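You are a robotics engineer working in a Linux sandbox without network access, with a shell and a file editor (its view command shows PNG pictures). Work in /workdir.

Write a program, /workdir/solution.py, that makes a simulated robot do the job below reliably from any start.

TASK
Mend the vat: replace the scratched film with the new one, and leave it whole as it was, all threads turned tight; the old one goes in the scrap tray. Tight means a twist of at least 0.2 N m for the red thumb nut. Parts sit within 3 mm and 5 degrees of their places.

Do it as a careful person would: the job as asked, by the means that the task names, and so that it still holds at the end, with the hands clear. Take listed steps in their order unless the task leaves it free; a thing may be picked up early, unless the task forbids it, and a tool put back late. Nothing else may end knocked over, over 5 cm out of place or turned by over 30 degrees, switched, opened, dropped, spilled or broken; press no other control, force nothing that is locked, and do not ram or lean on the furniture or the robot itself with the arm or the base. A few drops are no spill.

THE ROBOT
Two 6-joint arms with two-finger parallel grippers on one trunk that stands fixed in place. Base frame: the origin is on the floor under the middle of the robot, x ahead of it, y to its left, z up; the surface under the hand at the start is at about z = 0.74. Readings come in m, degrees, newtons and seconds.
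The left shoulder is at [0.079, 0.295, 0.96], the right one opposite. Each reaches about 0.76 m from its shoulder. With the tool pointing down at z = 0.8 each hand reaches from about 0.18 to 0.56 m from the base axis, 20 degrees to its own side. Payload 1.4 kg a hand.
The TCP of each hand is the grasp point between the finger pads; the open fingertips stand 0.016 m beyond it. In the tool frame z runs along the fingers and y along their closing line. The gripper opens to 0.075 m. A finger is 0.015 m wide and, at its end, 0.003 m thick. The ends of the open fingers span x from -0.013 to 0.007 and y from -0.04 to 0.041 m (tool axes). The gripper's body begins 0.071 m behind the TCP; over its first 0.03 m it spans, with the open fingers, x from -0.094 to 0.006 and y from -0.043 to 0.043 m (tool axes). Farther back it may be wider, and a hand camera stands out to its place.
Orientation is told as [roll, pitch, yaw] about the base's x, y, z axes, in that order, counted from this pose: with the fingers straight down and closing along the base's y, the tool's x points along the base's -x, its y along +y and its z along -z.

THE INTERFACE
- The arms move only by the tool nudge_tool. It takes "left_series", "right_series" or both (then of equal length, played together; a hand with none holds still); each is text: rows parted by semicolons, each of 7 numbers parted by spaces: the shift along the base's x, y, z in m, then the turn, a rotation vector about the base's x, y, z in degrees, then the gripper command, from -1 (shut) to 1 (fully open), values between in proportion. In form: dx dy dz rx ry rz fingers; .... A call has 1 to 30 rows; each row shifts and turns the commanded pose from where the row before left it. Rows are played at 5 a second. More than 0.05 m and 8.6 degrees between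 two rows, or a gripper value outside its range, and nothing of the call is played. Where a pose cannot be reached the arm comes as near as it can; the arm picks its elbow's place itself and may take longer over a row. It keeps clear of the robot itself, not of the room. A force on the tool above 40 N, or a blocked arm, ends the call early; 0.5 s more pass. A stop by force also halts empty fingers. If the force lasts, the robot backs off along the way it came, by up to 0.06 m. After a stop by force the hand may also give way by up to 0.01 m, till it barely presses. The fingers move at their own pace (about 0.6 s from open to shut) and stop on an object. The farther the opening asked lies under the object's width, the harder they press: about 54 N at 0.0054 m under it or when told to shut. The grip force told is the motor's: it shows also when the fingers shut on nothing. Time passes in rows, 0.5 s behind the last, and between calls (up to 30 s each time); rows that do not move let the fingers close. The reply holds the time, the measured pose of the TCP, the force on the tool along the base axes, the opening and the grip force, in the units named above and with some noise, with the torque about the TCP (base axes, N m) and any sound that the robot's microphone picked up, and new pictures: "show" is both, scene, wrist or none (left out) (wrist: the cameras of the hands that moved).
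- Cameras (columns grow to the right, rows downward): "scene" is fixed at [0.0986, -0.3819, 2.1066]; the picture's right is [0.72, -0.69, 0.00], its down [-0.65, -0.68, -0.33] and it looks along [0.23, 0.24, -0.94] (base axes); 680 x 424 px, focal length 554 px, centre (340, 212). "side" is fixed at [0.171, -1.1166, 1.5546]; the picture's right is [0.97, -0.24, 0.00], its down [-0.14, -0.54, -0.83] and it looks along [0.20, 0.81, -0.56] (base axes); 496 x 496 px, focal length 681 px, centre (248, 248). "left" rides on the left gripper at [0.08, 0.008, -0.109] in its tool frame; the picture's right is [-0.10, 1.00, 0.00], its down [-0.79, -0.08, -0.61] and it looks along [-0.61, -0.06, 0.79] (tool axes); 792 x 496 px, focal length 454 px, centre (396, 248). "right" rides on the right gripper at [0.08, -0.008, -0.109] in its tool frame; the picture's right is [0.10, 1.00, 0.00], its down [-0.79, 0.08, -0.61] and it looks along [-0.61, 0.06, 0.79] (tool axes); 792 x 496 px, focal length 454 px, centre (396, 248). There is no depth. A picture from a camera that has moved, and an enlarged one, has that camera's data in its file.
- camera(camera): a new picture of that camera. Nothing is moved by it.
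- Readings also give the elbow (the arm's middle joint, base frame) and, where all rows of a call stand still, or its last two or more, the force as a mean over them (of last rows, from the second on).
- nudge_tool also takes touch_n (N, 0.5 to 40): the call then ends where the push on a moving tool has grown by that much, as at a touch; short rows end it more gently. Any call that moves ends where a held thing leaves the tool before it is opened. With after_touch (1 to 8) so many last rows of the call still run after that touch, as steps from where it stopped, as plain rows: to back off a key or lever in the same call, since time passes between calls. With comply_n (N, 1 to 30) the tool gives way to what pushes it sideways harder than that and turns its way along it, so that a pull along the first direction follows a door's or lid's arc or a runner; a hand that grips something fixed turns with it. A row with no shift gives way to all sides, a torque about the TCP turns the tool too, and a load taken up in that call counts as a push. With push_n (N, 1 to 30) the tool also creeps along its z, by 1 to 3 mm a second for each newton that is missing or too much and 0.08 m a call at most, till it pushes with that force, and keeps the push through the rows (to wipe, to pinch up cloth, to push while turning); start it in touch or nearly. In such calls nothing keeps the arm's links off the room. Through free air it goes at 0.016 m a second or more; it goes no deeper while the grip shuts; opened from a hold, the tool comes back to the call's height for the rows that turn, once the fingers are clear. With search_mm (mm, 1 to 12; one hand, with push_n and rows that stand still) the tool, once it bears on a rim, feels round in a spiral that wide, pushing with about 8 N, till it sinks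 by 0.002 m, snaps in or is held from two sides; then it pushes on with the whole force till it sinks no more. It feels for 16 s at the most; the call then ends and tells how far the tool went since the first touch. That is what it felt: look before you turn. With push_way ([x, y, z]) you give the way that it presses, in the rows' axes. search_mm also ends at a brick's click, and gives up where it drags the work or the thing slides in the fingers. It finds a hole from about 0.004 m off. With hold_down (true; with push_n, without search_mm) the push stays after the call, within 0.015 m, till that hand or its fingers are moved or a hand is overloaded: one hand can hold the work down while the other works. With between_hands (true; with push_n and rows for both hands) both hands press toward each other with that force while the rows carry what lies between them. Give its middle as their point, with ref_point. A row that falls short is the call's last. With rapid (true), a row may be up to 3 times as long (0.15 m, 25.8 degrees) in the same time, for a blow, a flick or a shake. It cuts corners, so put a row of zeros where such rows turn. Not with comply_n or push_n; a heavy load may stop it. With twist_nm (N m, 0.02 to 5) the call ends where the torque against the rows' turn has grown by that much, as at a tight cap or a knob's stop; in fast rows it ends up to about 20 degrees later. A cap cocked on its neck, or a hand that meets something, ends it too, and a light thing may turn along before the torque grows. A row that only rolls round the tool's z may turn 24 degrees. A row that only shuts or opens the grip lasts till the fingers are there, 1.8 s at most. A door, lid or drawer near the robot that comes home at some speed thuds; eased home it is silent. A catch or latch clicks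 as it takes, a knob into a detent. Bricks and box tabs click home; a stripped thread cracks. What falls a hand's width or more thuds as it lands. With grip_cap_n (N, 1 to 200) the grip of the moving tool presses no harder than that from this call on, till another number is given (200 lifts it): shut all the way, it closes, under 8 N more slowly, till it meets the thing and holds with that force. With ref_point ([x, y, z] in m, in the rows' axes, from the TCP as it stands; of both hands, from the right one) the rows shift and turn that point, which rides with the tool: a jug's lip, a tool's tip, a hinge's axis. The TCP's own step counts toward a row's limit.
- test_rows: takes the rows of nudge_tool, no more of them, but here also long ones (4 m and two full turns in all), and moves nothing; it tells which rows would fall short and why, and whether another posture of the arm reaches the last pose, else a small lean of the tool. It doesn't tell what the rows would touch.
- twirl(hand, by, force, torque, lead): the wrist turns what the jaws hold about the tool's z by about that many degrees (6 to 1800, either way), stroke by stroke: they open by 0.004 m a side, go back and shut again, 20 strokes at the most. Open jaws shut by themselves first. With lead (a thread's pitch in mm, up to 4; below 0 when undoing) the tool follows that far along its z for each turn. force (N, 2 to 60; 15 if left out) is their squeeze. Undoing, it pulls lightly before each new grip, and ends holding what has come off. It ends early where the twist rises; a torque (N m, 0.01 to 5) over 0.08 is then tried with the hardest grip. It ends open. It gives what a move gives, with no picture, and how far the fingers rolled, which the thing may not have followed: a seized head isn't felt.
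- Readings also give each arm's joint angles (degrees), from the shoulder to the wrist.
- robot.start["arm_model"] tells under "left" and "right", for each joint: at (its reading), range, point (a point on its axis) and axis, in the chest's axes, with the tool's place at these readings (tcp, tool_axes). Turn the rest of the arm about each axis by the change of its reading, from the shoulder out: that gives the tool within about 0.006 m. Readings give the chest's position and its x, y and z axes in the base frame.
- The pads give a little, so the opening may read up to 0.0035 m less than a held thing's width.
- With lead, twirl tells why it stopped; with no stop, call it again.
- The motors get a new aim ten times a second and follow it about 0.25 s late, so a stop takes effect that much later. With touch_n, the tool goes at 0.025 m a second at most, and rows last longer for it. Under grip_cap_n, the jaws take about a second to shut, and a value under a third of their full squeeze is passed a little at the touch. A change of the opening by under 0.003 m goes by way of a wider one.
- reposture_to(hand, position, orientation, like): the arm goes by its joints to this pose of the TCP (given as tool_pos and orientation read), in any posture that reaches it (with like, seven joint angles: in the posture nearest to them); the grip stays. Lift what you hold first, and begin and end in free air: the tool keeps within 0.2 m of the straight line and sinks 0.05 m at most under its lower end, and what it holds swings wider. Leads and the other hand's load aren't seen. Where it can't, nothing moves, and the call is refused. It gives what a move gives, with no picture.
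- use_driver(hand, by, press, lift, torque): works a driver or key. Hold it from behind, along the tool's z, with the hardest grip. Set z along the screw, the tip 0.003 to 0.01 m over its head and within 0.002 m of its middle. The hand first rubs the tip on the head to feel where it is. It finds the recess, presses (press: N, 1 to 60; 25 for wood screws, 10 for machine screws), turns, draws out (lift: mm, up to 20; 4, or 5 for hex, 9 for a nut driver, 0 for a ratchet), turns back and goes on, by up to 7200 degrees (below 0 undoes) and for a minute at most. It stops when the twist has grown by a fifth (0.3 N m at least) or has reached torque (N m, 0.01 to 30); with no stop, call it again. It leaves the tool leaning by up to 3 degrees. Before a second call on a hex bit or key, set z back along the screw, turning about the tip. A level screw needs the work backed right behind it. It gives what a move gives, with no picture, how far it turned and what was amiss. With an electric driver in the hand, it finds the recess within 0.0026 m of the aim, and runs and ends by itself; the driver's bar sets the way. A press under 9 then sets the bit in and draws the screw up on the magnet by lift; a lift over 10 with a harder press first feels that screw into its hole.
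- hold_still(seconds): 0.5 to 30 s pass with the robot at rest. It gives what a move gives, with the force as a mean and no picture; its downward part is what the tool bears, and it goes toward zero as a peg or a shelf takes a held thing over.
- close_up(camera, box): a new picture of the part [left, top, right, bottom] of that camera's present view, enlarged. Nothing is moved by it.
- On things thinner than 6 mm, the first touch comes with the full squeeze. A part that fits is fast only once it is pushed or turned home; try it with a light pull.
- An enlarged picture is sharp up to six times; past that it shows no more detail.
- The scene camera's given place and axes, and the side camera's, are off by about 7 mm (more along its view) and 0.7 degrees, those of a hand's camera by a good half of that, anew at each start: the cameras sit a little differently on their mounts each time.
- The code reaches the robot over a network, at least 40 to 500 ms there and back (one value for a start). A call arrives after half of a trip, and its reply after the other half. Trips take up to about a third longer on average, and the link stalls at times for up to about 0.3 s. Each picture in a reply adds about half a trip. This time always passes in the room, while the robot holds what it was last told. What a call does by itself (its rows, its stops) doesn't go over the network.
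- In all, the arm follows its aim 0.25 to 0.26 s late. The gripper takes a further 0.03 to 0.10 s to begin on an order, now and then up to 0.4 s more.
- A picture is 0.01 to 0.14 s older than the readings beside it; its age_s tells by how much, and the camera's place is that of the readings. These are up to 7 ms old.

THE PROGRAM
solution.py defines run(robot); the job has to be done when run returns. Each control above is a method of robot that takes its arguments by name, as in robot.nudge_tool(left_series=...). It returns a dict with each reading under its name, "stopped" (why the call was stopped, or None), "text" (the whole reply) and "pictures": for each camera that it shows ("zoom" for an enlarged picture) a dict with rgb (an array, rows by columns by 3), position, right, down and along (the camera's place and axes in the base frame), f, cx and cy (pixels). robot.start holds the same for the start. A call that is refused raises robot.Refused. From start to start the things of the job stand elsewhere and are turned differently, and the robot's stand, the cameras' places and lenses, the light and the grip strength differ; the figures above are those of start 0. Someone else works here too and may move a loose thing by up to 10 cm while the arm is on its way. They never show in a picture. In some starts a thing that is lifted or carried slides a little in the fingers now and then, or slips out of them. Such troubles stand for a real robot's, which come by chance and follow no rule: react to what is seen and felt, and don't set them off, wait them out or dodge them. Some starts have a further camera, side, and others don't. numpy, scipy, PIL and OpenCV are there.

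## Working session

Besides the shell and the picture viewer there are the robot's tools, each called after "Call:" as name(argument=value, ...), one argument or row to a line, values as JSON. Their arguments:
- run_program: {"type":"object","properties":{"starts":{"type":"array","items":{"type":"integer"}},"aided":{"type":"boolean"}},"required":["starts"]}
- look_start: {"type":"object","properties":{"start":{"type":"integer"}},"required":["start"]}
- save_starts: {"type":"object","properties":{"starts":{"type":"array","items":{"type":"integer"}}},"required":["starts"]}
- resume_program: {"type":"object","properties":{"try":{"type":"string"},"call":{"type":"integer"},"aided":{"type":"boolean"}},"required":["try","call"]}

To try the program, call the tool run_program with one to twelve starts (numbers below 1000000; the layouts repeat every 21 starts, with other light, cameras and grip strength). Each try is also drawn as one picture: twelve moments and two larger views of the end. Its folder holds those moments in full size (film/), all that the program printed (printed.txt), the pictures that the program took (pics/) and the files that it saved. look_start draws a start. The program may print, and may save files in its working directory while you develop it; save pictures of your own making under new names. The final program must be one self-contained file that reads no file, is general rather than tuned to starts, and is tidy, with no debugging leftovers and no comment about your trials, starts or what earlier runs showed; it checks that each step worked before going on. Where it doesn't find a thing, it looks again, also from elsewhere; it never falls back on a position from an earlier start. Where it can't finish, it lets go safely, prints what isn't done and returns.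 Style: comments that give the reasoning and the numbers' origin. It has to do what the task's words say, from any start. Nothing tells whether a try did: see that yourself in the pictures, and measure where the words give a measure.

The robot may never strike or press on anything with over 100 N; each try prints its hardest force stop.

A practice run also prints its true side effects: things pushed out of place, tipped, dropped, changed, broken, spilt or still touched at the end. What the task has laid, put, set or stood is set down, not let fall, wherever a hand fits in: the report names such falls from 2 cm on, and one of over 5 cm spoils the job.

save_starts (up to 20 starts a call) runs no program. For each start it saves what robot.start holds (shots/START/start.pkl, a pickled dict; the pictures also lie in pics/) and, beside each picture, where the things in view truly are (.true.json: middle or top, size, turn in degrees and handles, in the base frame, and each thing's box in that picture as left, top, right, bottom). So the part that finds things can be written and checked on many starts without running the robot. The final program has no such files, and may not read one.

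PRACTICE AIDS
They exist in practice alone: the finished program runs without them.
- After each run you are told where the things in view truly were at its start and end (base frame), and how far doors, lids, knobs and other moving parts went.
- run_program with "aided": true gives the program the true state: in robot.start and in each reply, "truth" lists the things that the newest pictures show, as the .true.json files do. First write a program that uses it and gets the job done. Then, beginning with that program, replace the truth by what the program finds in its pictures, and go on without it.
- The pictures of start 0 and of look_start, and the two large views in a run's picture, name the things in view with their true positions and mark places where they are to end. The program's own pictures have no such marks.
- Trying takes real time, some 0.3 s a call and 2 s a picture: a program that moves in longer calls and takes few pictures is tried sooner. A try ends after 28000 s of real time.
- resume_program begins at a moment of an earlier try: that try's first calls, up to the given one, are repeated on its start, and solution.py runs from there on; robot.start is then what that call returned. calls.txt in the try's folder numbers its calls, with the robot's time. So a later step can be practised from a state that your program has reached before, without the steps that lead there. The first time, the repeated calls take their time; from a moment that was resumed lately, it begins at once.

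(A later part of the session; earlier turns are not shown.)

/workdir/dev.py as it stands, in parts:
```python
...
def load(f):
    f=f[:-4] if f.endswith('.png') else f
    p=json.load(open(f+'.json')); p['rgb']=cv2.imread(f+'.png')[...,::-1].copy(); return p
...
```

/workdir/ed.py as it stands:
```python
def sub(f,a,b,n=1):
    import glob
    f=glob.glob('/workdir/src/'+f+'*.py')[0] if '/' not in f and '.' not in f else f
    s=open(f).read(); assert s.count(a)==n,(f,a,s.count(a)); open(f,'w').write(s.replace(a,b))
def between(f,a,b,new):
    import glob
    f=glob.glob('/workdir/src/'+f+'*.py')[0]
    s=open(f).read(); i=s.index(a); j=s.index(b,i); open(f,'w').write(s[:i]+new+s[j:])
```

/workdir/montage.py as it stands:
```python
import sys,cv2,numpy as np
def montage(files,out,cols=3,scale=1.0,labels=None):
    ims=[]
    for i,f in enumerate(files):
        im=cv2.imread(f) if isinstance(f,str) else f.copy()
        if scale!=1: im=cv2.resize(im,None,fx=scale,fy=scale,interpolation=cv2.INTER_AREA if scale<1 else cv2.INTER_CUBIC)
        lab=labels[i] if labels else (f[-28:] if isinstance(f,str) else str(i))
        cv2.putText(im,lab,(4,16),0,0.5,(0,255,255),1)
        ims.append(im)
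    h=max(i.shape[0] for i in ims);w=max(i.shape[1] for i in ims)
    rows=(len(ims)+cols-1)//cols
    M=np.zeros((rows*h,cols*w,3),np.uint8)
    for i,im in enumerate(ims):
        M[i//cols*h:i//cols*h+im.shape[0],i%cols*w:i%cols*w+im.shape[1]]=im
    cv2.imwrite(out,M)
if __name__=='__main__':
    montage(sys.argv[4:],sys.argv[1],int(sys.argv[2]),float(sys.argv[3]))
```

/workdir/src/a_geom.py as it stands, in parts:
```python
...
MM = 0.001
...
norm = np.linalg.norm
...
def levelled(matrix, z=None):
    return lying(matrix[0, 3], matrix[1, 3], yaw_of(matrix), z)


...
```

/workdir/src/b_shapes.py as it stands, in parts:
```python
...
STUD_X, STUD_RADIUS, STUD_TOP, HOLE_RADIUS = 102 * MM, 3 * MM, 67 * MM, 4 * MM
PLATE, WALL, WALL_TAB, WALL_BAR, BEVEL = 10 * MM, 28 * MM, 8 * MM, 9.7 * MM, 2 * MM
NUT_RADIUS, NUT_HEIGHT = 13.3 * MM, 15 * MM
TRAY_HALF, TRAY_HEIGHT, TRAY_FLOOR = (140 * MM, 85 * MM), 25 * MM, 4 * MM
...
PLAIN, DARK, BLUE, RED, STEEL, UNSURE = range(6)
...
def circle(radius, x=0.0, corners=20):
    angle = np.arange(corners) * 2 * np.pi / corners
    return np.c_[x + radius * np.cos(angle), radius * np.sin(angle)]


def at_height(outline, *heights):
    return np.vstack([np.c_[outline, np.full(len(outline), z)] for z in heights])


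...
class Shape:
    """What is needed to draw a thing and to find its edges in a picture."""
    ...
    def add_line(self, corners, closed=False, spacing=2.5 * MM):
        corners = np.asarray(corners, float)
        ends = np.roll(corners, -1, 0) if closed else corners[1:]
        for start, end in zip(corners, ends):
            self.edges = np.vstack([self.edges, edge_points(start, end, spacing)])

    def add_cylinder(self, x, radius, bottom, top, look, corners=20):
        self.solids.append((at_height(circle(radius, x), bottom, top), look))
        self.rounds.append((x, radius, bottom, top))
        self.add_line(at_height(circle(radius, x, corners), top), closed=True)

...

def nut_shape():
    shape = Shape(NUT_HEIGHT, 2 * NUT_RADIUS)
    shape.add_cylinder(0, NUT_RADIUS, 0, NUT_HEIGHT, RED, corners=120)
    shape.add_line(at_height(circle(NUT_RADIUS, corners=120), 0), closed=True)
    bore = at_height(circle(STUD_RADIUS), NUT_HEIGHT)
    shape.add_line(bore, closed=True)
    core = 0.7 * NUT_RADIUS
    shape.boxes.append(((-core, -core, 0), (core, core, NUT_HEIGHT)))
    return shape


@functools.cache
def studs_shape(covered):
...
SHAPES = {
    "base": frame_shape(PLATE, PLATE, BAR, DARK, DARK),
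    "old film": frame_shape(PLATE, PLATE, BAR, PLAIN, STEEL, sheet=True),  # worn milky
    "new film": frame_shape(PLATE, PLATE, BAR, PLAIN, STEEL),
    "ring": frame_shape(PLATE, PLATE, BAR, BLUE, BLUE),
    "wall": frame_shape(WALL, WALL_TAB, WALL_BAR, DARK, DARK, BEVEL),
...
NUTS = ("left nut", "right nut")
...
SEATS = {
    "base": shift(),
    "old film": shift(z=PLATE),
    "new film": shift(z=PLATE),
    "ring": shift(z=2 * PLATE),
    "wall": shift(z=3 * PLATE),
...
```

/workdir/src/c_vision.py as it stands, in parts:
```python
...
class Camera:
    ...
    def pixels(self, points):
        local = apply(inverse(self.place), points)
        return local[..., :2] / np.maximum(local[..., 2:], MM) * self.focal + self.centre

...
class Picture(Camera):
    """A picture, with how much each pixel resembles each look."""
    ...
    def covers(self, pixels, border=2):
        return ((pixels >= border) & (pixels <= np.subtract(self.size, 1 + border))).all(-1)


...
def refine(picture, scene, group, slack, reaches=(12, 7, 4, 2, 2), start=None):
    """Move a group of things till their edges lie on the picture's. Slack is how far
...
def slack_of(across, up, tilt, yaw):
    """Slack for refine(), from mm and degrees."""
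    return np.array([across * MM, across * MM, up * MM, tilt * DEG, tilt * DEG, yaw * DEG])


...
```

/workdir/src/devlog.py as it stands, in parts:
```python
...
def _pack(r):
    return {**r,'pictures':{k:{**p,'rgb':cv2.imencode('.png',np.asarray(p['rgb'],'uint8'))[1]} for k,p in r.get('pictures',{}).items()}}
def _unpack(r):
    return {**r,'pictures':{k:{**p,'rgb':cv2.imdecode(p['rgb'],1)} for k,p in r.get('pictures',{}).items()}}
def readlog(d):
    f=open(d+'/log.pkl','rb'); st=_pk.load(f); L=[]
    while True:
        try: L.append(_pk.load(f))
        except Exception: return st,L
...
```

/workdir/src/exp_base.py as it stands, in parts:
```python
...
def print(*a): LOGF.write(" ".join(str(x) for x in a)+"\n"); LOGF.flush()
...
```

View /workdir/runs/019_start9/film.png

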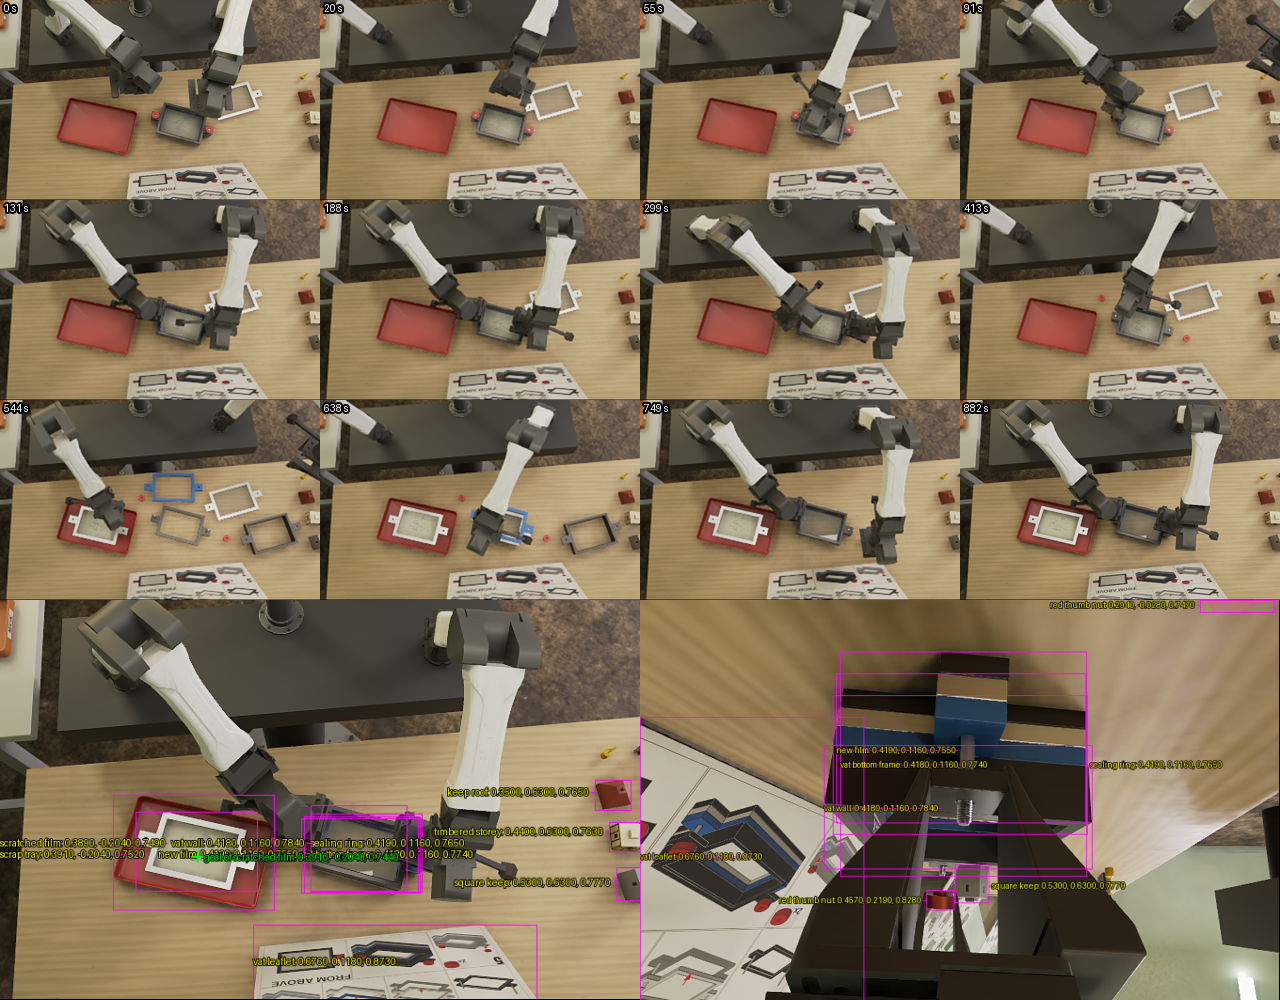

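```bash
cd /workdir; cut -c1-170 runs/019_start9/out.txt | grep -vE " (open|undone) " | sed -n '/STEP 12/,$p' | uniq | head -90; ls runs/019_start9/snap | grep nut.*jpg; python3 - <<'E'
import cv2,glob,numpy as np
fs=sorted(glob.glob('/workdir/runs/019_start9/snap/*nut*.jpg'))[:12]
out=[]
for f in fs:
    im=cv2.imread(f); m=(im[...,1]>200)&(im[...,0]<90)&(im[...,2]<120); ys,xs=np.nonzero(m); cx,cy=int(np.median(xs)),int(np.median(ys))
    c=cv2.getRectSubPix(im,(200,200),(cx,cy)); c=cv2.resize(c,None,fx=1.6,fy=1.6); cv2.putText(c,f.split('/')[-1],(2,14),0,.5,(255,255,255)); out.append(c)
cv2.imwrite('/workdir/tmp/m.png',np.vstack([np.hstack(out[i:i+4]) for i in (0,4,8)]))
E
```

```text
== STEP 12 screw the left nut tight call 442 t 724.5 real 1181
see 448 wall 0.59 789 [-0.97 2.71 0.35 0.33 0.18 0.02] sd [0.18 0.07 0.09 0.08 0.05 0.04] z 739.8
settle 3 [-0.06 0.15 -0.35 -0.02 0.13 0.11] trim [ 0.12 0. 0. -0.2 0. 0. ]
454 745.6 r took wall miss [ 0.3 -0.1 -0.5 -0.2 -0.1 -0.1] F [0.5, -0.2, 0.1] tz 0.02 o 0.0278
see 458 left nut 0.44 158 [ 2.43 0.33 -0.04 -0.09 -0.01 0. ] sd [0.49 0.1 0.81 0.28 0.3 0.1 ] z 740.1
settle 1 [-0.11 0.73 0.1 -0.08 0.11 0.12] trim [ 0. 0. 0. -0.09 0. 0. ]
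462 755.5 l took left nut miss [ 1.2 -0.3 0.2 -0.2 -0.1 0. ] F [-0.4, -0.1, 0.2] tz 0.0 o 0.0254
463 757.7 l moved left nut miss [ 0.3 0.1 -0.8 -0.1 -0.2 -0. ] F [0.8, -0.1, 0.6] tz -0.01 o 0.0254
465 759.0 l moved left nut miss [ 0.3 0.2 -0.7 -0.1 -0.2 -0. ] F [0.6, -0.7, 0.9] tz -0.04 o 0.0254
466 760.8 l moved left nut miss [-0.9 -0.9 -0.4 0.1 0.2 0. ] F [-3.5, 0.1, -1.3] tz 0.0 o 0.0254
467 764.9 l moved left nut miss [ 1.3 -0.9 -0.6 0. -0.1 -0.1] F [2.1, 0.2, 0.2] tz -0.01 o 0.0254
alone 469 left nut 0.45 89 [ 0.92 -0.27 -3.17 -0.11 4.93 -0. ] sd [0.69 0.2 0.56 1.36 1.24 0.1 ]
see 469 base 0.62 297 [ 0.64 1.14 -1.16 0.69 -0.08 -0.17] sd [0.12 0.13 0.22 0.22 0.18 0.14] z 738.6
settle 1 [ 0.28 -0.02 -0.4 -0.23 -0.02 0.15] trim [ 0. 0. 0. -0.09 0. 0. ]
472 770.5 l moved left nut miss [-0.3 0.6 3.9 -0. 0.3 0. ] F [-1.7, 0.5, 1.3] tz 0.05 o 0.0254
nut at [-0.43 0.62 5.94]
474 778.1 l moved left nut miss [-0.6 -0.9 3.9 0. 0.3 0.2] F [1.1, 0.1, 2.7] tz 0.0 o 0.0253
475 780.1 l pull 7.3 miss [ 2. -0.7 -0.7 -0.1 -0.1 0.1] F [0.9, -0.8, 0.7] tz -0.01 o 0.0253
476 781.2 l moved left nut miss [ 1.5 -0.9 -1.1 -0. 0.2 0.1] F [-0.2, 0.0, 0.1] tz 0.02 o 0.0253
478 788.8 l moved left nut miss [ 1.6 0. -0.7 -0.1 -0. -0.1] F [0.4, -0.1, -0.4] tz 0.01 o 0.0252
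alone 480 left nut 0.52 87 [ 0.89 -0.1 -0.83 -0.16 1.16 0. ] sd [0.69 0.19 0.53 1.28 1.17 0.1 ]
see 480 base 0.64 265 [-0.56 -0.34 0.23 -0.03 -0.06 -0.05] sd [0.13 0.14 0.22 0.24 0.19 0.16] z 738.8
settle 2 [-0.17 0.2 -0.84 -0.15 0.19 0.27] trim [ 0. -0.05 0.24 -0.09 0. 0. ]
484 795.1 l moved left nut miss [-1.4 0.1 2.8 -0. 0.4 -0.2] F [-1.1, 0.4, 1.3] tz 0.01 o 0.0252
nut at [-1.5 0.15 4.83]
486 802.7 l moved left nut miss [-1.3 0.4 3. 0.1 0.4 0.2] F [0.5, -0.1, 1.4] tz 0.06 o 0.0252
487 804.7 l pull 7.1 miss [ 0.7 0.5 -0.9 -0.1 -0. 0.1] F [1.0, 0.0, 1.7] tz 0.01 o 0.0252
488 805.8 l moved left nut miss [ 0.4 1.6 -1.7 0.1 0. 0.2] F [0.9, -1.2, 0.7] tz 0.0 o 0.0252
490 813.4 l moved left nut miss [ 1.5 -0.6 -0.5 -0. 0. 0. ] F [2.1, -0.9, 0.1] tz 0.02 o 0.0252
alone 492 left nut 0.46 87 [ 0.19 -0.01 -0.32 -0.2 -0.03 0. ] sd [0.71 0.2 0.56 1.35 1.27 0.1 ]
see 492 base 0.63 273 [ 0.19 0.74 -0.02 0.04 -0.04 -0.02] sd [0.13 0.13 0.22 0.24 0.19 0.16] z 738.8
settle 3 [-0.41 0.38 0.05 0.07 0.08 0.3 ] trim [-0.03 -0.2 0.24 -0.09 0. 0. ]
497 820.7 l moved left nut miss [-1.2 0.1 2.8 0.1 0.3 0.1] F [-1.5, 0.4, -0.5] tz 0.01 o 0.0252
nut at [-1.34 0.18 4.82]
499 828.2 l moved left nut miss [-0.7 0.3 2.4 -0.1 0.1 -0.1] F [1.3, 0.6, -0.2] tz 0.01 o 0.0252
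500 830.2 l pull 8.5 miss [ 1.6 0.8 0.5 -0.3 -0.3 -0.1] F [1.3, 0.0, -0.4] tz 0.02 o 0.0252
501 831.4 l moved left nut miss [ 0.6 0.2 0.2 -0.2 -0.1 -0.1] F [1.3, -0.4, 0.3] tz -0.01 o 0.0252
503 838.9 l moved left nut miss [ 0.6 1.1 -0.2 -0.1 -0. 0.1] F [1.2, 0.4, 1.2] tz -0.01 o 0.0252
alone 505 left nut 0.47 89 [ 0.18 -0.01 -0.06 -0.17 -0.2 0. ] sd [0.69 0.19 0.55 1.33 1.25 0.1 ]
see 505 base 0.62 254 [-0.53 -0.33 0.03 0.11 -0.07 0.03] sd [0.13 0.14 0.22 0.26 0.19 0.17] z 738.8
settle 2 [ 0.01 0.02 0.41 0.09 -0. -0.19] trim [-0.01 -0.2 0.24 -0.09 0. 0.12]
509 845.2 l moved left nut miss [-0.6 0.9 2.2 0.2 0.2 0.2] F [-1.2, 0.5, 0.3] tz 0.04 o 0.0252
nut at [-0.7 0.96 4.19]
511 852.7 l moved left nut miss [-0.5 0.6 2.1 -0.2 0.1 0.2] F [0.0, 0.6, 0.9] tz 0.02 o 0.0252
512 854.7 l pull 7.7 miss [ 0.8 0.5 -0.3 -0.2 -0.2 0.1] F [-1.1, 0.8, -0.8] tz -0.01 o 0.0252
513 855.9 l moved left nut miss [-1. 1.1 -0. -0.2 0.1 -0. ] F [0.4, 0.0, -0.8] tz -0.02 o 0.0252
515 863.6 l moved left nut miss [ 0. 1.1 -0.5 0.1 -0. 0.2] F [-0.4, -0.8, 0.0] tz -0.01 o 0.0252
alone 517 left nut 0.49 89 [-0.05 -0.02 -0.17 -0.15 -0.26 0. ] sd [0.69 0.19 0.55 1.34 1.27 0.1 ]
see 517 base 0.61 260 [-0.31 0.17 -0.25 0.02 -0.04 -0.06] sd [0.13 0.14 0.22 0.26 0.19 0.17] z 738.6
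settle 4 [-0.68 0.07 -0.54 0.32 0.02 0.16] trim [ 0.07 -0.2 0.24 -0.15 0. 0.3 ]
523 871.5 l moved left nut miss [-1. 0.3 2.1 0.3 0.4 0.1] F [-0.7, -0.1, -0.2] tz -0.01 o 0.0252
nut at [-1.15 0.47 4.13]
525 879.1 l moved left nut miss [0.6 0.8 1.9 0.1 0. 0.4] F [1.7, -0.2, 0.2] tz 0.01 o 0.0252
526 880.8 l pull 8.7 miss [ 1.7 -0.2 0.7 0. -0.2 0.2] F [-0.4, 0.0, 0.1] tz 0.01 o 0.0252
527 882.0 l moved left nut miss [ 1.5 -1.4 0.8 -0. -0.3 0.2] F [2.3, -0.6, 0.3] tz -0.03 o 0.0252
TROUBLE screw the left nut tight the left nut does not catch
Traceback (most recent call last): File "solution.py", line 1744, in run job=Job(Logged(robot)); job.run() ~~~~~~~^^ File "solution.py", line 1243, in run if not self.per
0085_left_nut_alone.jpg
0134_left_nut_alone.jpg
0142_left_nut.jpg
0161_right_nut_alone.jpg
0211_right_nut_alone.jpg
0219_right_nut.jpg
0458_left_nut.jpg
0469_left_nut_alone.jpg
0480_left_nut_alone.jpg
0492_left_nut_alone.jpg
0505_left_nut_alone.jpg
0517_left_nut_alone.jpg
```

View /workdir/tmp/m.png

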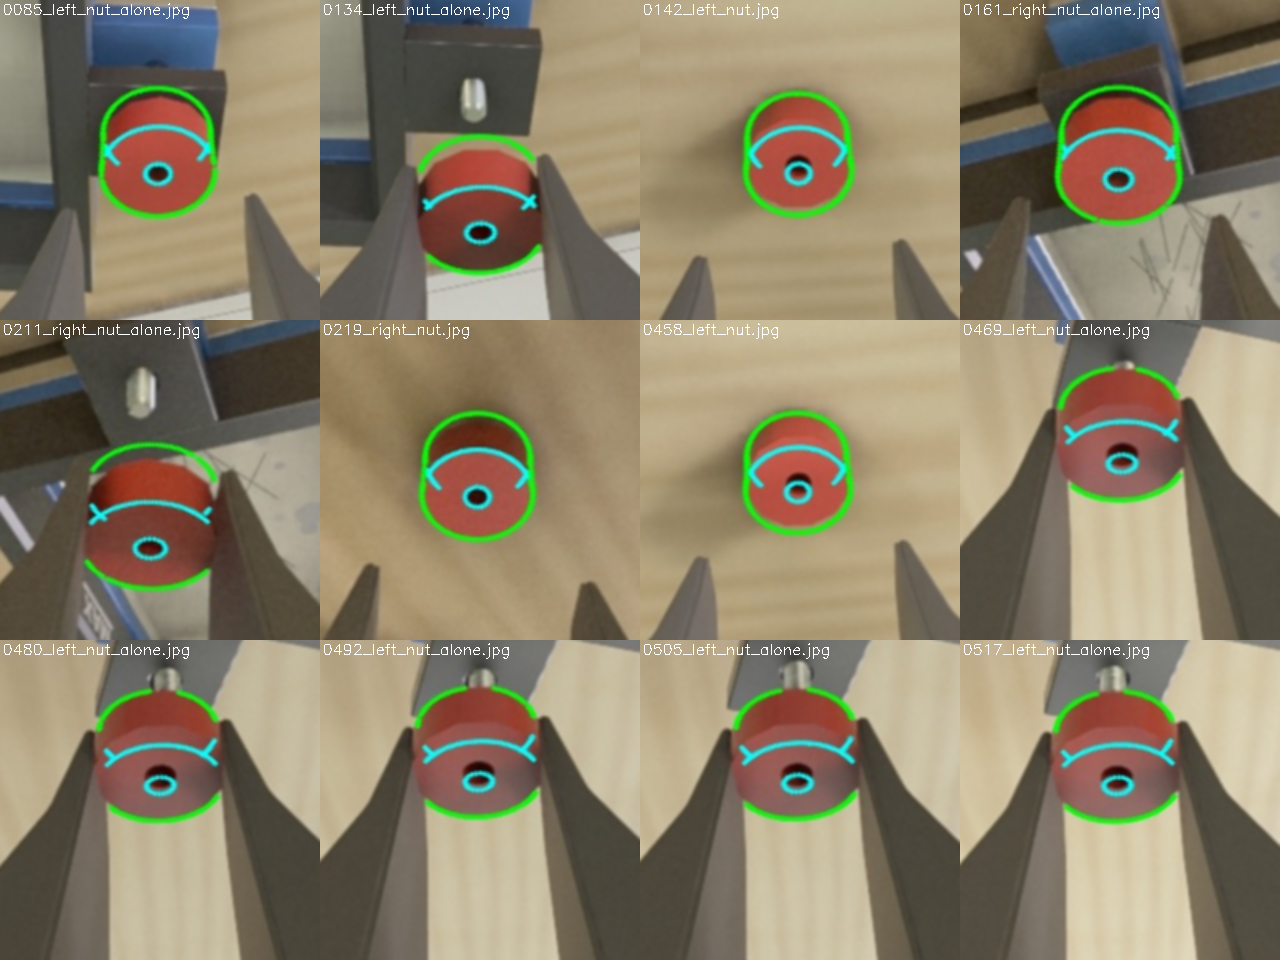

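```bash
cd /workdir; cat >> dev.py <<'E'
import functools as _ft
@_ft.lru_cache(4)
def _lg(run): 
    st,L=readlog(run); return {x[0]:x for x in L}
def snapload(f):
    """picture, scene, group, fitted place of a snap"""
    f=f[:-4]+'.pkl'; run=f.split('/snap/')[0]; n=int(f.split('/snap/')[1][:4])
    place,sc,group,fit=pickle.load(open(f,'rb'))
    pic=Picture(list(_unpack(_lg(run)[n][3])['pictures'].values())[0]); pic.place=place
    def sh(s):
        if isinstance(s,str): return SHAPES[s]
        o=Shape(0); vars(o).update(s); return o
    return pic,[(sh(s),p) for s,p in sc],group,fit
def grid(ims,cols,w,h,out='/workdir/tmp/m.png',names=None):
    o=[]
    for i,im in enumerate(ims):
        k=min(w/im.shape[1],h/im.shape[0]); im=cv2.resize(im,None,fx=k,fy=k,interpolation=cv2.INTER_AREA if k<1 else cv2.INTER_CUBIC)[:h,:w]
        c=np.zeros((h,w,3),'uint8'); c[:im.shape[0],:im.shape[1]]=im
        if names: cv2.putText(c,names[i],(2,14),0,.5,(0,0,0),3); cv2.putText(c,names[i],(2,14),0,.5,(255,255,255))
        o.append(c)
    while len(o)%cols: o.append(np.zeros((h,w,3),'uint8'))
    cv2.imwrite(out,np.vstack([np.hstack(o[i:i+cols]) for i in range(0,len(o),cols)]))
def show(fs,cols=3,w=440,h=276):
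    grid([cv2.imread(f) for f in fs],cols,w,h,names=[f.split('_start')[-1].replace('/snap/',' ').replace('/pics/',' ')[:-4] for f in fs])
E
python3 - <<'E'
exec(open('/workdir/dev.py').read())
ims=[]
for f in sorted(glob.glob('runs/019_start9/snap/*view.pkl'))[:12]:
    pic,sc,g,fit=snapload(f)
    for k in NUTS:
        uv=pic.pixels((fit@SEATS[k])[:3,3]+[0,0,.007])
        d=(fit@SEATS[k])[:3,3]-pic.place[:3,3]; el=np.degrees(np.arcsin(-d[2]/norm(d)))
        if pic.covers(uv,40): ims.append((el,cv2.getRectSubPix((255*(pic.colour[...,::-1]/255)**.6).astype('uint8'),(80,80),tuple(uv))))
ims.sort(key=lambda x:x[0]); print([round(x[0]) for x in ims])
im=cv2.imread(sorted(glob.glob('runs/019_start9/film/*'))[-1]); print(sorted(glob.glob('runs/019_start9/film/*'))[-3:],im.shape)
grid([x[1] for x in ims[:3]]+[cv2.imread('runs/019_start9/film.png')[875:925,915:965]],4,320,320)
E
```

```text
[20, 26, 26, 28, 28, 28, 32, 35, 35, 35, 35, 36, 36, 37, 40, 42, 42, 45, 58, 63, 64]
['runs/019_start9/film/09_638s.png', 'runs/019_start9/film/10_749s.png', 'runs/019_start9/film/11_882s.png'] (400, 640, 3)
```

View /workdir/tmp/m.png

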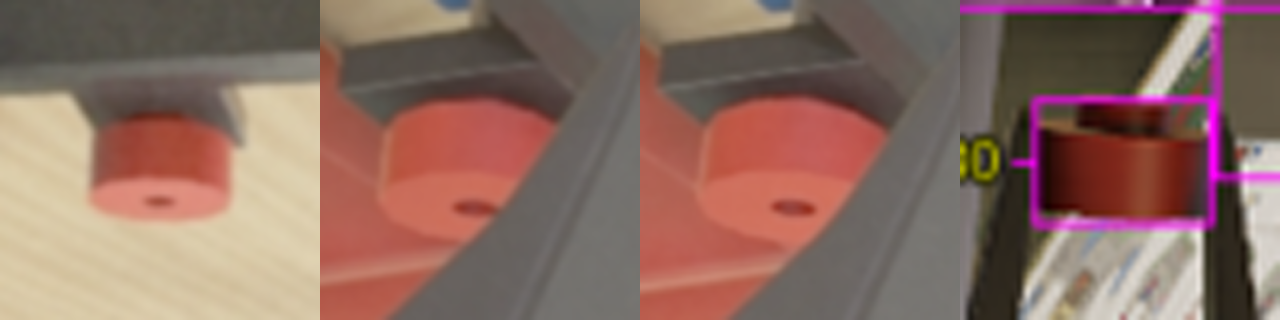

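```bash
cd /workdir; python3 - <<'E'
exec(open('/workdir/dev.py').read())
def nut(R,zb,zt=15,rb=3):
    R*=MM;zb*=MM;zt*=MM
    s=Shape(NUT_HEIGHT,2*R)
    s.solids.append((at_height(circle(6.5*MM),0,zb),RED))
    s.add_cylinder(0,R,zb,zt,RED,corners=120); s.add_line(at_height(circle(R,corners=120),zb),closed=True)
    s.add_line(at_height(circle(rb*MM),zt),closed=True); c=.7*R; s.boxes.append(((-c,-c,zb),(c,c,zt))); return s
data=[]
for st in (9,4,6,17):
    for f in sorted(glob.glob(f'runs/019_start{st}/snap/*nut*.pkl')):
        pic,sc,g,fit=snapload(f); data.append((f,pic,sc,g))
for R in (12.8,13.1,13.4):
  for zb in (3,3.5,4,4.5,5):
    N=nut(R,zb); r=[];dz=[]
    for f,pic,sc,g in data:
        sc=list(sc); P=levelled(sc[g[0]][1],sc[g[0]][1][2,3]); sc[g[0]]=(N,P)
        F=refine(pic,sc,g,slack_of(3,3,.3,.1),(10,6,3,2,2)); r.append(F.support); dz.append((F.place[2,3]-P[2,3])*1000)
    print(R,zb,np.round(np.mean(r),3),np.round(np.min(r),2),np.round(np.median(dz),2))
E
```

```text
12.8 3 0.731 0.0 1.82
12.8 3.5 0.756 0.0 2.59
12.8 4 0.777 0.0 3.22
12.8 4.5 0.764 0.0 3.87
12.8 5 0.72 0.0 4.62
13.1 3 0.744 0.0 -0.34
13.1 3.5 0.772 0.0 0.29
13.1 4 0.782 0.0 1.02
13.1 4.5 0.769 0.0 1.59
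13.1 5 0.735 0.0 2.17
13.4 3 0.751 0.0 -2.28
13.4 3.5 0.777 0.0 -1.85
13.4 4 0.777 0.0 -1.09
13.4 4.5 0.76 0.0 -0.47
13.4 5 0.738 0.0 0.12
```

```bash
cd /workdir; python3 - <<'E'
from ed import *
between('b_','def nut_shape','@functools.cache','''def nut_shape():
    """The knurled head; the narrow collar under it hardly ever shows."""
    shape = Shape(NUT_HEIGHT, 2 * NUT_RADIUS)
    shape.add_cylinder(0, NUT_RADIUS, NUT_COLLAR, NUT_HEIGHT, RED, corners=120)
    shape.add_line(at_height(circle(NUT_RADIUS, corners=120), NUT_COLLAR), closed=True)
    shape.add_line(at_height(circle(STUD_RADIUS), NUT_HEIGHT), closed=True)
    core = 0.7 * NUT_RADIUS
    shape.boxes.append(((-core, -core, NUT_COLLAR), (core, core, NUT_HEIGHT)))
    return shape


''')
sub('b_','NUT_RADIUS, NUT_HEIGHT = 13.3 * MM, 15 * MM','NUT_RADIUS, NUT_HEIGHT, NUT_COLLAR = 13.25 * MM, 15 * MM, 4 * MM')
E
f(){ cut -c1-175 runs/019_start$1/out.txt | grep -vE " (open|undone) " | sed -n "/STEP $2 /,/STEP $3 /p" | uniq; }; echo "--- 0"; f 0 1 2; f 0 11 12 | head -40; echo "--- 2"; cut -c1-300 runs/019_start2/out.txt | head -12; echo '--- 3';  f 3 8 9;  echo '--- 6';  f 6 7 8
```

```text
--- 0
== STEP 1 bring the vat in reach of both hands call 31 t 45.9 real 61
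move vat left [420. -15.] -90.0
see 37 wall 0.68 451 [ 0.44 -2.1 -0.07 0.01 -0.27 -0.09] sd [0.23 0.09 0.14 0.12 0.17 0.07] z 739.6
settle 1 [ 0.79 -0.02 -0.46 0.21 -0.02 -0.02] trim [0. 0. 0. 0. 0. 0.]
41 59.9 l took wall miss [ 0.3 0.3 -0.9 0.1 0.1 0. ] F [-0.6, 0.7, 1.4] tz -0.05 o 0.0099
42 61.7 l moved wall miss [-12.7 3. -22.7 0.6 3.8 0. ] F [-1.8, 1.4, -5.8] tz 0.05 o 0.0099
43 64.5 l moved wall miss [ -9. 6. -20.1 1.5 2.8 0.3] F [3.1, -2.3, -5.9] tz -0.01 o 0.0099
44 66.5 l moved wall miss [-1.7 -0.1 2.3 -0.3 0.6 0.2] F [2.0, -2.4, 1.5] tz 0.07 o 0.0099
see 48 wall 0.69 448 [-2.33 -1.54 0.98 -0.52 0.17 0.21] sd [0.22 0.09 0.14 0.12 0.17 0.07] z 741.0
== STEP 2 measure the left arm call 48 t 71.9 real 106
== STEP 11 put on the wall call 380 t 685.2 real 1044
see 388 wall 0.66 251 [ 0.19 0.31 0.02 0.09 -0.06 0.05] sd [0.28 0.09 0.21 0.18 0.19 0.09] z 740.1
settle 2 [-0.52 -0.18 -1.1 -0. 0.05 -0.25] trim [ 0.14 0. -0.11 0. 0. 0.26]
393 709.9 l took wall miss [-0.8 0.2 -0.8 -0. 0.2 0.2] F [-0.8, 0.1, -0.8] tz 0.03 o 0.0095
394 713.1 l moved wall miss [-6.2 0.1 -7.4 -0.1 2. 0.1] F [-2.5, 0.8, -2.2] tz -0.02 o 0.0099
395 716.6 l moved wall miss [-4. -0.2 -7.8 0.2 1.2 -0.2] F [0.4, 0.0, -2.9] tz 0.01 o 0.0099
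alone 397 wall 0.67 174 [ 1.46 0.05 -0.28 -0.2 0.16 -0.34] sd [0.31 0.08 0.27 0.23 0.15 0.08]
see 397 base 0.74 364 [ 0.14 -1.93 -0.13 0.41 -0.55 0.38] sd [0.37 0.13 0.32 0.23 0.3 0.14] z 740.5
settle 4 [ 0.29 -0.22 -0.88 -0.06 0.1 0.08] trim [ 0.12 0. -0.63 0.53 0.96 0.18]
403 725.8 l moved wall miss [ 1.6 -1.5 7.2 -0.5 -0.3 0.1] F [2.1, -3.7, 1.0] tz -0.02 o 0.0099
height [ 1.41 1.85 17.53 0.29 -0.46 0.07] drop 17.0
height [ 2.29 2.24 16.59 0.8 -0.28 -0.44] drop 17.0
height [ 2.25 4.08 16.86 1.08 -0.38 -0.04] drop 17.0
height [ 1.63 3.89 17.05 0.59 -0.07 0.07] drop 17.0
height [ 2.4 5.21 17.54 0.91 -0.09 -0.54] drop 17.0
408 739.9 l moved wall miss [-1.8 1.5 -3.6 1. 0.1 -0.1] F [-0.2, 0.8, -2.0] tz -0.01 o 0.0099
alone 410 wall 0.67 176 [-0.01 -0.02 0.07 -0.01 -0.18 0.02] sd [0.31 0.09 0.27 0.23 0.15 0.08]
see 410 base 0.76 287 [-0.07 -0.44 -0.2 0.85 -0.44 0.52] sd [0.63 0.39 0.7 0.27 0.46 0.26] z 740.3
settle 7 [ 0.28 0.02 -0.09 -0.18 -0.04 0.07] trim [ 0.12 -0.97 -0.63 0.04 0.98 0.18]
419 750.9 l moved wall miss [ 1.7 -3. 7.6 -0.9 -0.7 -0.1] F [-0.5, 0.9, -1.1] tz 0.0 o 0.0099
height [ 2.99 2.23 18.39 0.71 -0.89 -0.03] drop 17.0
height [ 4.15 4. 17.89 0.89 -1.18 0.07] drop 17.0
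height [ 3.38 3.56 17.57 0.79 -0.98 0.27] drop 17.0
height [ 3.93 4.47 18.05 0.8 -0.88 0.17] drop 17.0
height [ 4.79 4.46 18.78 0.82 -0.9 -0.53] drop 17.0
424 765.1 l moved wall miss [-0.6 -1.7 0.8 -0.1 -0.1 -0.2] F [0.3, -0.5, -1.9] tz -0.03 o 0.0099
alone 426 wall 0.67 177 [ 0.03 -0.02 -0.15 -0.08 -0.02 0.01] sd [0.31 0.09 0.27 0.23 0.15 0.08]
see 426 base 0.78 286 [-0.52 -1.43 0.28 0.42 -0.32 0.17] sd [0.6 0.39 0.71 0.28 0.44 0.24] z 740.6
settle 3 [ 0.15 -0.13 0.49 -0.01 0.08 0. ] trim [ 0.12 -0.97 -0.63 0.02 0.98 0.18]
431 772.7 l moved wall miss [ 2.2 -3.4 8.4 -0.9 -0.7 0.1] F [0.8, 0.2, -0.5] tz 0.01 o 0.0095
height [ 3.18 2.8 19.17 0.69 -0.91 0.1 ] drop 17.0
height [ 3.88 2.65 18.2 0.88 -1.11 0. ] drop 17.0
height [ 4. 4.31 18.75 0.97 -1.1 0.3 ] drop 17.0
height [ 4.02 4.16 18.54 0.88 -0.9 0.3 ] drop 17.0
height [ 5.29 5.29 18.86 1.01 -0.94 -0.6 ] drop 17.0
436 786.9 l moved wall miss [ 0.3 -2.1 4.4 -0.2 -0.4 -0.1] F [-0.8, -0.4, -1.3] tz 0.02 o 0.0095
alone 438 wall 0.67 176 [ 0.05 -0. -0.08 0. -0.02 0.01] sd [0.32 0.09 0.27 0.23 0.15 0.08]
see 438 base 0.77 287 [-0.38 0.73 0.19 0.26 -0.07 0.17] sd [0.59 0.39 0.74 0.28 0.43 0.23] z 740.7
settle 4 [ 0.69 -0.08 0.37 0.01 0.06 0.14] trim [-0.07 -0.35 -1.03 0.26 0.98 0.05]
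444 795.5 l moved wall miss [ 2.5 -3.9 8.2 -1. -0.8 -0. ] F [1.8, -2.6, 0.5] tz 0.0 o 0.0095
--- 2
mount left 0.96 [ 1.63 -1.06 1.18 0.04 0.04 0.07]
mount right 0.81 [ 2.25 3.2 1.25 -0.04 -0.15 0.09]
== STEP 0 find the things call 0 t 0 real 0
confirm base 0.77 816 [506.18 70.18 739.97] -116.7 0.8
confirm tray 0.84 360 [ 393.67 -217.68 739.98] -92.6 0.5
confirm new film 0.83 566 [471.57 328. 740. ] -95.1 1.0
confirm base 0.78 815 [506.18 70.16 739.93] -116.7 0.9
TROUBLE find the things the left hand gets no view of [0.51 0.07]
confirm base 0.78 819 [506.18 70.17 739.96] -116.7 0.8
confirm tray 0.85 360 [ 393.73 -217.7 739.98] -92.6 0.5
confirm new film 0.86 541 [471.52 328.04 739.98] -95.1 1.1
confirm base 0.78 814 [506.18 70.16 739.92] -116.7 0.9
--- 3
== STEP 8 put the old film in the tray call 292 t 528.1 real 947
confirm tray 0.76 248 [ 452.74 -234.13 739.96] -127.4 1.2
see 299 old film 0.57 303 [1.56 0.52 0.31 0.43 0.13 0.32] sd [0.55 0.09 0.29 0.26 0.25 0.1 ] z 740.7
settle 1 [ 0.27 0.51 -0.36 0.12 -0.22 -0.15] trim [ 0. 0. 0. -0.13 0. 0. ]
303 545.6 r took old film miss [ 0.3 0.5 -0.4 0.2 -0.1 -0.1] F [-0.3, -0.5, 0.3] tz 0.01 o 0.0115
!! 304 nudge_tool ['stopped:stopped in row 11 (right hand): the held thing left the tool; the commanded pose is now the measured one', 'stopped in row 11 (right hand):the held
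TROUBLE put the old film in the tray stopped in row 11 (right hand): the held thing left the tool; the commanded pose is now the measured one
confirm base 0.21 260 [442.79 51.74 740.63] -109.6 0.2
confirm base 0.3 177 [617.3 295.34 740.07] -109.9 0.4
confirm base 0.11 346 [648.68 308.31 740.02] 160.2 0.3
confirm base 0.1 308 [612.66 328.92 740.01] 160.1 0.0
sweep base 0.26 502 [610.04 301.8 747.46]
sweep base 0.23 458 [622.02 301.33 738.12]
sweep base 0.36 511 [617.23 303.92 743.31]
sweep base 0.38 132 [639. 304.12 732.84]
sweep base 0.22 453 [837.06 57.1 732.29]
sweep base 0.25 534 [ 659.31 -245.28 739.19]
sweep base 0.16 450 [751.41 9.68 736.91]
sweep base 0.19 535 [793.98 -43.89 745.25]
TROUBLE put the old film in the tray the base is nowhere to be seen
Traceback (most recent call last): File "solution.py", line 1744, in run job=Job(Logged(robot)); job.run() ~~~~~~~^^ File "solution.py", line 1243, in run if not self.persist(
--- 6
== STEP 7 take off the sealing ring call 264 t 477.5 real 956
see 271 ring 0.82 247 [-0.83 -0.91 3.22 -0.02 0.85 -0.35] sd [0.32 0.13 0.28 0.24 0.21 0.09] z 741.6
settle 5 [-0.68 -0.29 -0.61 0.01 0.12 0.02] trim [-0.11 0. 0.04 0.09 0. 0. ]
279 502.3 r took ring miss [-0.5 -0.8 -0.6 -0.1 0.2 -0.1] F [-0.5, -0.7, -0.1] tz 0.02 o 0.0112
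280 504.9 r moved ring miss [-1. -2.6 -6.1 -0.6 0.6 -0.1] F [-0.2, 0.8, -0.4] tz 0.02 o 0.0112
!! 281 nudge_tool ['stopped:stopped in row 16 (right hand): the held thing left the tool; the commanded pose is now the measured one', 'stopped in row 16 (right hand):the held
TROUBLE take off the sealing ring stopped in row 16 (right hand): the held thing left the tool; the commanded pose is now the measured one
confirm base 0.82 572 [421.64 55.06 741.65] -90.2 1.5
confirm ring 0.06 487 [ 536.84 -280.31 819.67] -100.5 0.6
confirm ring 0.28 522 [ 512.89 -193.03 739.99] -98.2 0.3
confirm ring 0.22 574 [ 531.69 -221.02 740. ] 171.6 0.3
confirm ring 0.22 574 [ 493.36 -215.37 740. ] -8.3 0.7
sweep ring 0.12 10 [ 752.6 -178.84 741.35]
sweep ring 0.24 429 [ 796.84 -147.84 735.79]
sweep ring 0.12 348 [ 717.96 -168.02 741.14]
sweep ring 0.4 465 [ 517.42 -197.57 752.35]
sweep ring 0.33 474 [ 512.85 -186.03 750.97]
sweep ring 0.34 509 [ 508.04 -189.58 760.32]
sweep ring 0.78 317 [ 511.26 -191.38 762.25]
confirm wall 0.68 475 [588.14 255.46 739.56] -90.3 1.1
confirm left nut 0.45 157 [469.15 221.93 739.99] -8.5 0.7
confirm right nut 0.59 158 [302.65 -43.21 739.24] 46.7 2.9
confirm tray 0.67 224 [ 435.08 -217.29 740.11] -91.5 0.5
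confirm new film 0.87 667 [352.22 269.8 740.13] -103.8 0.9
see 332 ring 0.65 227 [-4.19 -0.46 1.74 0.02 -0.15 0.06] sd [0.41 0.08 0.24 0.23 0.25 0.11] z 764.0
settle 1 [ 0.05 -0.29 -0.36 -0.04 0.04 -0.11] trim [ 0. 0. 0. -0.18 0. 0. ]
336 581.3 r took ring miss [ 0.3 -0.5 -0.7 0.1 -0.1 -0. ] F [-0.1, -1.1, 0.0] tz 0.0 o 0.0112
337 583.5 r moved ring miss [-3.8 -1.3 -3.9 -0.2 1. 0.1] F [1.9, 1.3, -2.4] tz 0.04 o 0.0112
338 586.3 r moved ring miss [-2.4 0.3 -1.6 0.3 0.4 -0.1] F [-1.2, 0.7, -0.9] tz -0.01 o 0.0112
alone 340 ring 0.74 182 [-1.38 0. 0.26 -0.87 -0.71 -0.37] sd [0.42 0.08 0.4 0.41 0.15 0.08]
341 589.9 r moved ring miss [-3.9 0.2 3.4 -0.1 0.7 -0.2] F [-0.5, -0.4, 1.0] tz -0.03 o 0.0112
see 345 ring 0.85 295 [-4.32 -0.16 0.04 -0.55 0.21 -0. ] sd [0.37 0.06 0.25 0.22 0.22 0.08] z 740.0
== STEP 8 put the old film in the tray call 345 t 594.4 real 1071
```

```bash
cd /workdir; python3 - <<'E'
exec(open('/workdir/dev.py').read())
L=_lg('runs/019_start0'); r=L[397][3]; print(L[397][1]); 
for x in r['truth'][:20]: print({k:v for k,v in x.items() if k not in('box','handles')})
E
f(){ cut -c1-175 runs/019_start$1/out.txt | grep -vE " (open|undone) " | sed -n "/STEP $2 /,/STEP $3 /p" | uniq; }; echo "--- 4"; f 4 8 9 | grep -v confirm; echo "--- 1"; f 1 8 9 | grep -v confirm; echo "--- 20"; f 20 9 10| grep -v confirm; echo --- 13; f 13 8 10| grep -v confirm
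```

```text
camera
{'name': 'vat bottom frame', 'centre': [0.442, -0.017, 0.774], 'size': [0.236, 0.12, 0.067], 'yaw': -90.0, 'tilt': 0, 'foot_top_z': [0.74, 0.807]}
{'name': 'new film', 'centre': [0.442, -0.018, 0.755], 'size': [0.236, 0.12, 0.01], 'yaw': -90.0, 'tilt': 0, 'foot_top_z': [0.75, 0.76]}
{'name': 'sealing ring', 'centre': [0.442, -0.018, 0.765], 'size': [0.236, 0.12, 0.01], 'yaw': -90.0, 'tilt': 0, 'foot_top_z': [0.76, 0.77]}
{'name': 'vat wall', 'centre': [0.437, -0.019, 0.827], 'size': [0.236, 0.12, 0.028], 'yaw': -90.0, 'tilt': 2, 'foot_top_z': [0.81, 0.843]}
{'name': 'red thumb nut', 'centre': [0.31, 0.03, 0.747], 'size': [0.027, 0.027, 0.015], 'yaw': 30.0, 'tilt': 0, 'foot_top_z': [0.74, 0.755]}
{'name': 'red thumb nut', 'centre': [0.325, -0.045, 0.747], 'size': [0.027, 0.027, 0.015], 'yaw': 63.0, 'tilt': 0, 'foot_top_z': [0.74, 0.755]}
{'name': 'scratched film', 'centre': [0.362, -0.327, 0.749], 'size': [0.236, 0.12, 0.01], 'yaw': -98.0, 'tilt': 0, 'foot_top_z': [0.744, 0.754]}
{'name': 'scrap tray', 'top': [0.365, -0.321, 0.744], 'size': [0.268, 0.158], 'yaw': -98.0}
{'name': 'scrap tray', 'centre': [0.365, -0.321, 0.752], 'size': [0.28, 0.17, 0.025], 'yaw': -98.0, 'tilt': 0, 'foot_top_z': [0.74, 0.765]}
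{'name': 'vat leaflet', 'centre': [0.797, -0.076, 0.873], 'size': [0.42, 0.193, 0.265], 'yaw': -86.0, 'tilt': 0, 'foot_top_z': [0.74, 1.005]}
--- 4
== STEP 8 put the old film in the tray call 291 t 527.9 real 943
see 299 old film 0.69 309 [-0.04 1.04 -0.05 0.31 0.14 0.19] sd [0.46 0.08 0.25 0.21 0.21 0.09] z 740.4
settle 3 [ 0.07 0. -0.61 0.24 -0.05 -0.04] trim [ 0. 0. 0. -0.16 0. 0. ]
305 552.0 r took old film miss [ 0.3 0.1 -0.1 0.1 -0. -0. ] F [0.4, -0.7, -0.3] tz 0.01 o 0.0113
306 554.8 r moved old film miss [-1.9 -3.3 -8.2 -0.7 0.9 -0. ] F [0.7, 1.9, -1.1] tz 0.01 o 0.0113
307 558.4 r moved old film miss [-4.1 -1.3 -3.3 -0.2 1.1 -0. ] F [-0.9, -0.2, -2.0] tz -0.06 o 0.0113
alone 309 old film 0.53 193 [ 1.15 -0.32 -0.75 -0.19 0.4 -0.07] sd [0.54 0.07 0.27 0.25 0.2 0.08]
see 309 tray 0.36 43 [ -3.3 -19.66 0.08 -0.06 0.02 -1.36] sd [10. 0.55 3. 0.7 0.7 0.24] z 740.2
TROUBLE put the old film in the tray the tray is not where it was
== STEP 9 put on the new film call 323 t 570.4 real 990
--- 1
== STEP 8 put the old film in the tray call 303 t 616.5 real 1027
see 310 old film 0.42 452 [ 0.39 -0.71 0.76 -0.08 -0.05 -0.16] sd [0.09 0.49 0.26 0.13 0.09 0.13] z 740.6
TROUBLE put the old film in the tray the old film is not where it was
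see 324 old film 0.43 463 [ 0.54 -0.34 1.06 -1.42 -1.43 -0.18] sd [0.09 0.46 0.25 0.13 0.09 0.12] z 741.0
settle 3 [-0.17 -0.47 0.23 -0.05 0.12 -0.19] trim [ 0. 0. 0.31 0.11 0. -0.11]
330 661.5 r took old film miss [-0.5 -0.4 0.3 -0. 0.1 -0.1] F [0.0, 0.5, 0.0] tz 0.11 o 0.0109
331 664.8 r moved old film miss [ -2.3 -3.2 -12.5 -0.7 1. -0.2] F [0.3, 2.6, -1.7] tz 0.01 o 0.0109
332 668.5 r moved old film miss [-11.5 -3.9 -11.5 -0.5 2.8 -0.1] F [1.7, -0.2, -2.1] tz -0.03 o 0.0109
alone 334 old film 0.4 317 [-0.29 4.24 -2.04 0.57 -0.02 -0.31] sd [0.17 0.84 0.26 0.14 0.09 0.18]
TROUBLE put the old film in the tray the old film does not show where it should be
Traceback (most recent call last): File "solution.py", line 1744, in run job=Job(Logged(robot)); job.run() ~~~~~~~^^ File "solution.py", line 1243, in run if not self.persist(
--- 20
== STEP 9 put on the new film call 294 t 532.6 real 989
see 301 new film 0.57 303 [-0.12 -4.03 -2.61 -2.1 0.14 0.33] sd [0.39 0.06 0.34 0.43 0.23 0.1 ] z 737.5
settle 9 [-2.32 1.31 2.32 0.29 0.37 -0.1 ] trim [-0.27 1.5 1.36 -1.5 -1.11 -0.34]
TROUBLE put on the new film something is in the way of the left hand
see 329 new film 0.59 242 [-0.76 -4.24 -0.63 -2.98 -0.09 -0.17] sd [0.42 0.08 0.39 0.46 0.21 0.09] z 737.0
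!! 331 nudge_tool ['stopped:stopped in row 5 (left hand): the force on the tool passed its limit at 42 N (the readings are from after the stop); the commanded pose is now the 
TROUBLE put on the new film stopped in row 5 (left hand): the force on the tool passed its limit at 42 N (the readings are from after the stop); the commanded pose is now the 
!! 332 nudge_tool ['stops so far:1, the hardest at 42 N']
!! 333 nudge_tool ['stops so far:1, the hardest at 42 N']
!! 334 reposture_to ['stops so far:1, the hardest at 42 N']
!! 344 nudge_tool ['stops so far:1, the hardest at 42 N']
!! 345 nudge_tool ['stops so far:1, the hardest at 42 N']
!! 346 hold_still ['stops so far:1, the hardest at 42 N']
see 347 new film 0.57 304 [-0.4 -5.36 -0.1 -2.15 0.23 0.53] sd [0.41 0.06 0.34 0.45 0.22 0.1 ] z 736.9
!! 348 nudge_tool ['stops so far:1, the hardest at 42 N']
!! 349 nudge_tool ['stops so far:1, the hardest at 42 N']
!! 350 nudge_tool ['stops so far:1, the hardest at 42 N']
!! 351 nudge_tool ['stops so far:1, the hardest at 42 N']
!! 352 nudge_tool ['stops so far:1, the hardest at 42 N']
!! 353 nudge_tool ['stops so far:1, the hardest at 42 N']
!! 354 nudge_tool ['stops so far:1, the hardest at 42 N']
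!! 355 nudge_tool ['stops so far:1, the hardest at 42 N']
!! 356 nudge_tool ['stops so far:1, the hardest at 42 N']
!! 357 nudge_tool ['stops so far:1, the hardest at 42 N']
!! 358 nudge_tool ['stops so far:1, the hardest at 42 N']
!! 359 nudge_tool ['stops so far:1, the hardest at 42 N']
settle 9 [-2.6 1.79 3.44 0.29 0.63 -0.04] trim [-0.47 1.5 1.5 -1.5 -1.5 -0.52]
TROUBLE put on the new film something is in the way of the left hand
Traceback (most recent call last): File "solution.py", line 1744, in run job=Job(Logged(robot)); job.run() ~~~~~~~^^ File "solution.py", line 1243, in run if not self.persist(
--- 13
== STEP 8 put the old film in the tray call 291 t 526.9 real 969
see 296 old film 0.49 574 [ 2.29 -0.79 0.34 0.11 -0.32 -0.03] sd [0.09 0.36 0.21 0.11 0.08 0.1 ] z 740.5
settle 2 [ 0.37 -0.73 -0.2 0.09 0.02 -0.03] trim [0. 0. 0. 0. 0. 0.]
301 539.9 r took old film miss [ 0.8 0.1 0.1 0.1 -0.1 -0. ] F [-0.5, -0.4, 0.8] tz -0.01 o 0.0111
302 542.7 r moved old film miss [ -4.6 -5.7 -10.1 -1.5 1. 0.2] F [0.1, 0.6, -1.8] tz -0.04 o 0.0111
303 546.8 r moved old film miss [-5.2 -5.2 -8.9 -1.1 1.5 -0.2] F [-2.0, 0.1, -1.3] tz -0.02 o 0.0111
alone 305 old film 0.26 380 [ 0.2 1.96 -1.71 0.2 -0.06 0.19] sd [0.23 0.87 0.27 0.18 0.09 0.25]
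TROUBLE put the old film in the tray the old film does not show where it should be
== STEP 9 put on the new film call 319 t 558.0 real 1008
see 324 new film 0.68 265 [-3.59 1.16 -0.47 1.9 -0.94 -0.23] sd [0.36 0.06 0.24 0.26 0.25 0.09] z 739.4
settle 1 [-0.15 -0.1 -0.02 -0.01 -0.11 0.01] trim [ 0.53 0. -0.03 0. 0. 0.26]
328 577.3 l took new film miss [ 0.3 -0.6 0.1 -0.1 -0. 0. ] F [1.4, 0.9, -0.4] tz 0.0 o 0.0114
329 580.7 l moved new film miss [ 5.2 -4.6 -2.6 -1.2 -1.6 -0.8] F [0.4, 0.2, -2.6] tz -0.04 o 0.0114
330 583.5 l moved new film miss [-5.9 -0.1 -2.7 0.2 1. -0. ] F [-0.6, 0.4, -2.0] tz -0.01 o 0.0114
alone 332 new film 0.23 241 [ 0.65 -0.55 1.43 -1.35 -3.01 -0.97] sd [1.1 0.08 0.68 0.71 0.76 0.11]
TROUBLE put on the new film the new film does not show where it should be
Traceback (most recent call last): File "solution.py", line 1744, in run job=Job(Logged(robot)); job.run() ~~~~~~~^^ File "solution.py", line 1243, in run if not self.persist(
```

```bash
cd /workdir; python3 - <<'E'
exec(open('/workdir/dev.py').read())
g=lambda s,n:sorted(glob.glob(f'runs/019_start{s}/snap/{n:04d}*.jpg'))
show(g(0,397)+g(4,309)+g(1,310)+g(1,334)+g(20,301)+g(13,305)+g(13,332)+g(9,339)+g(13,324),3,520,326)
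E
```

```text
(no output)
```

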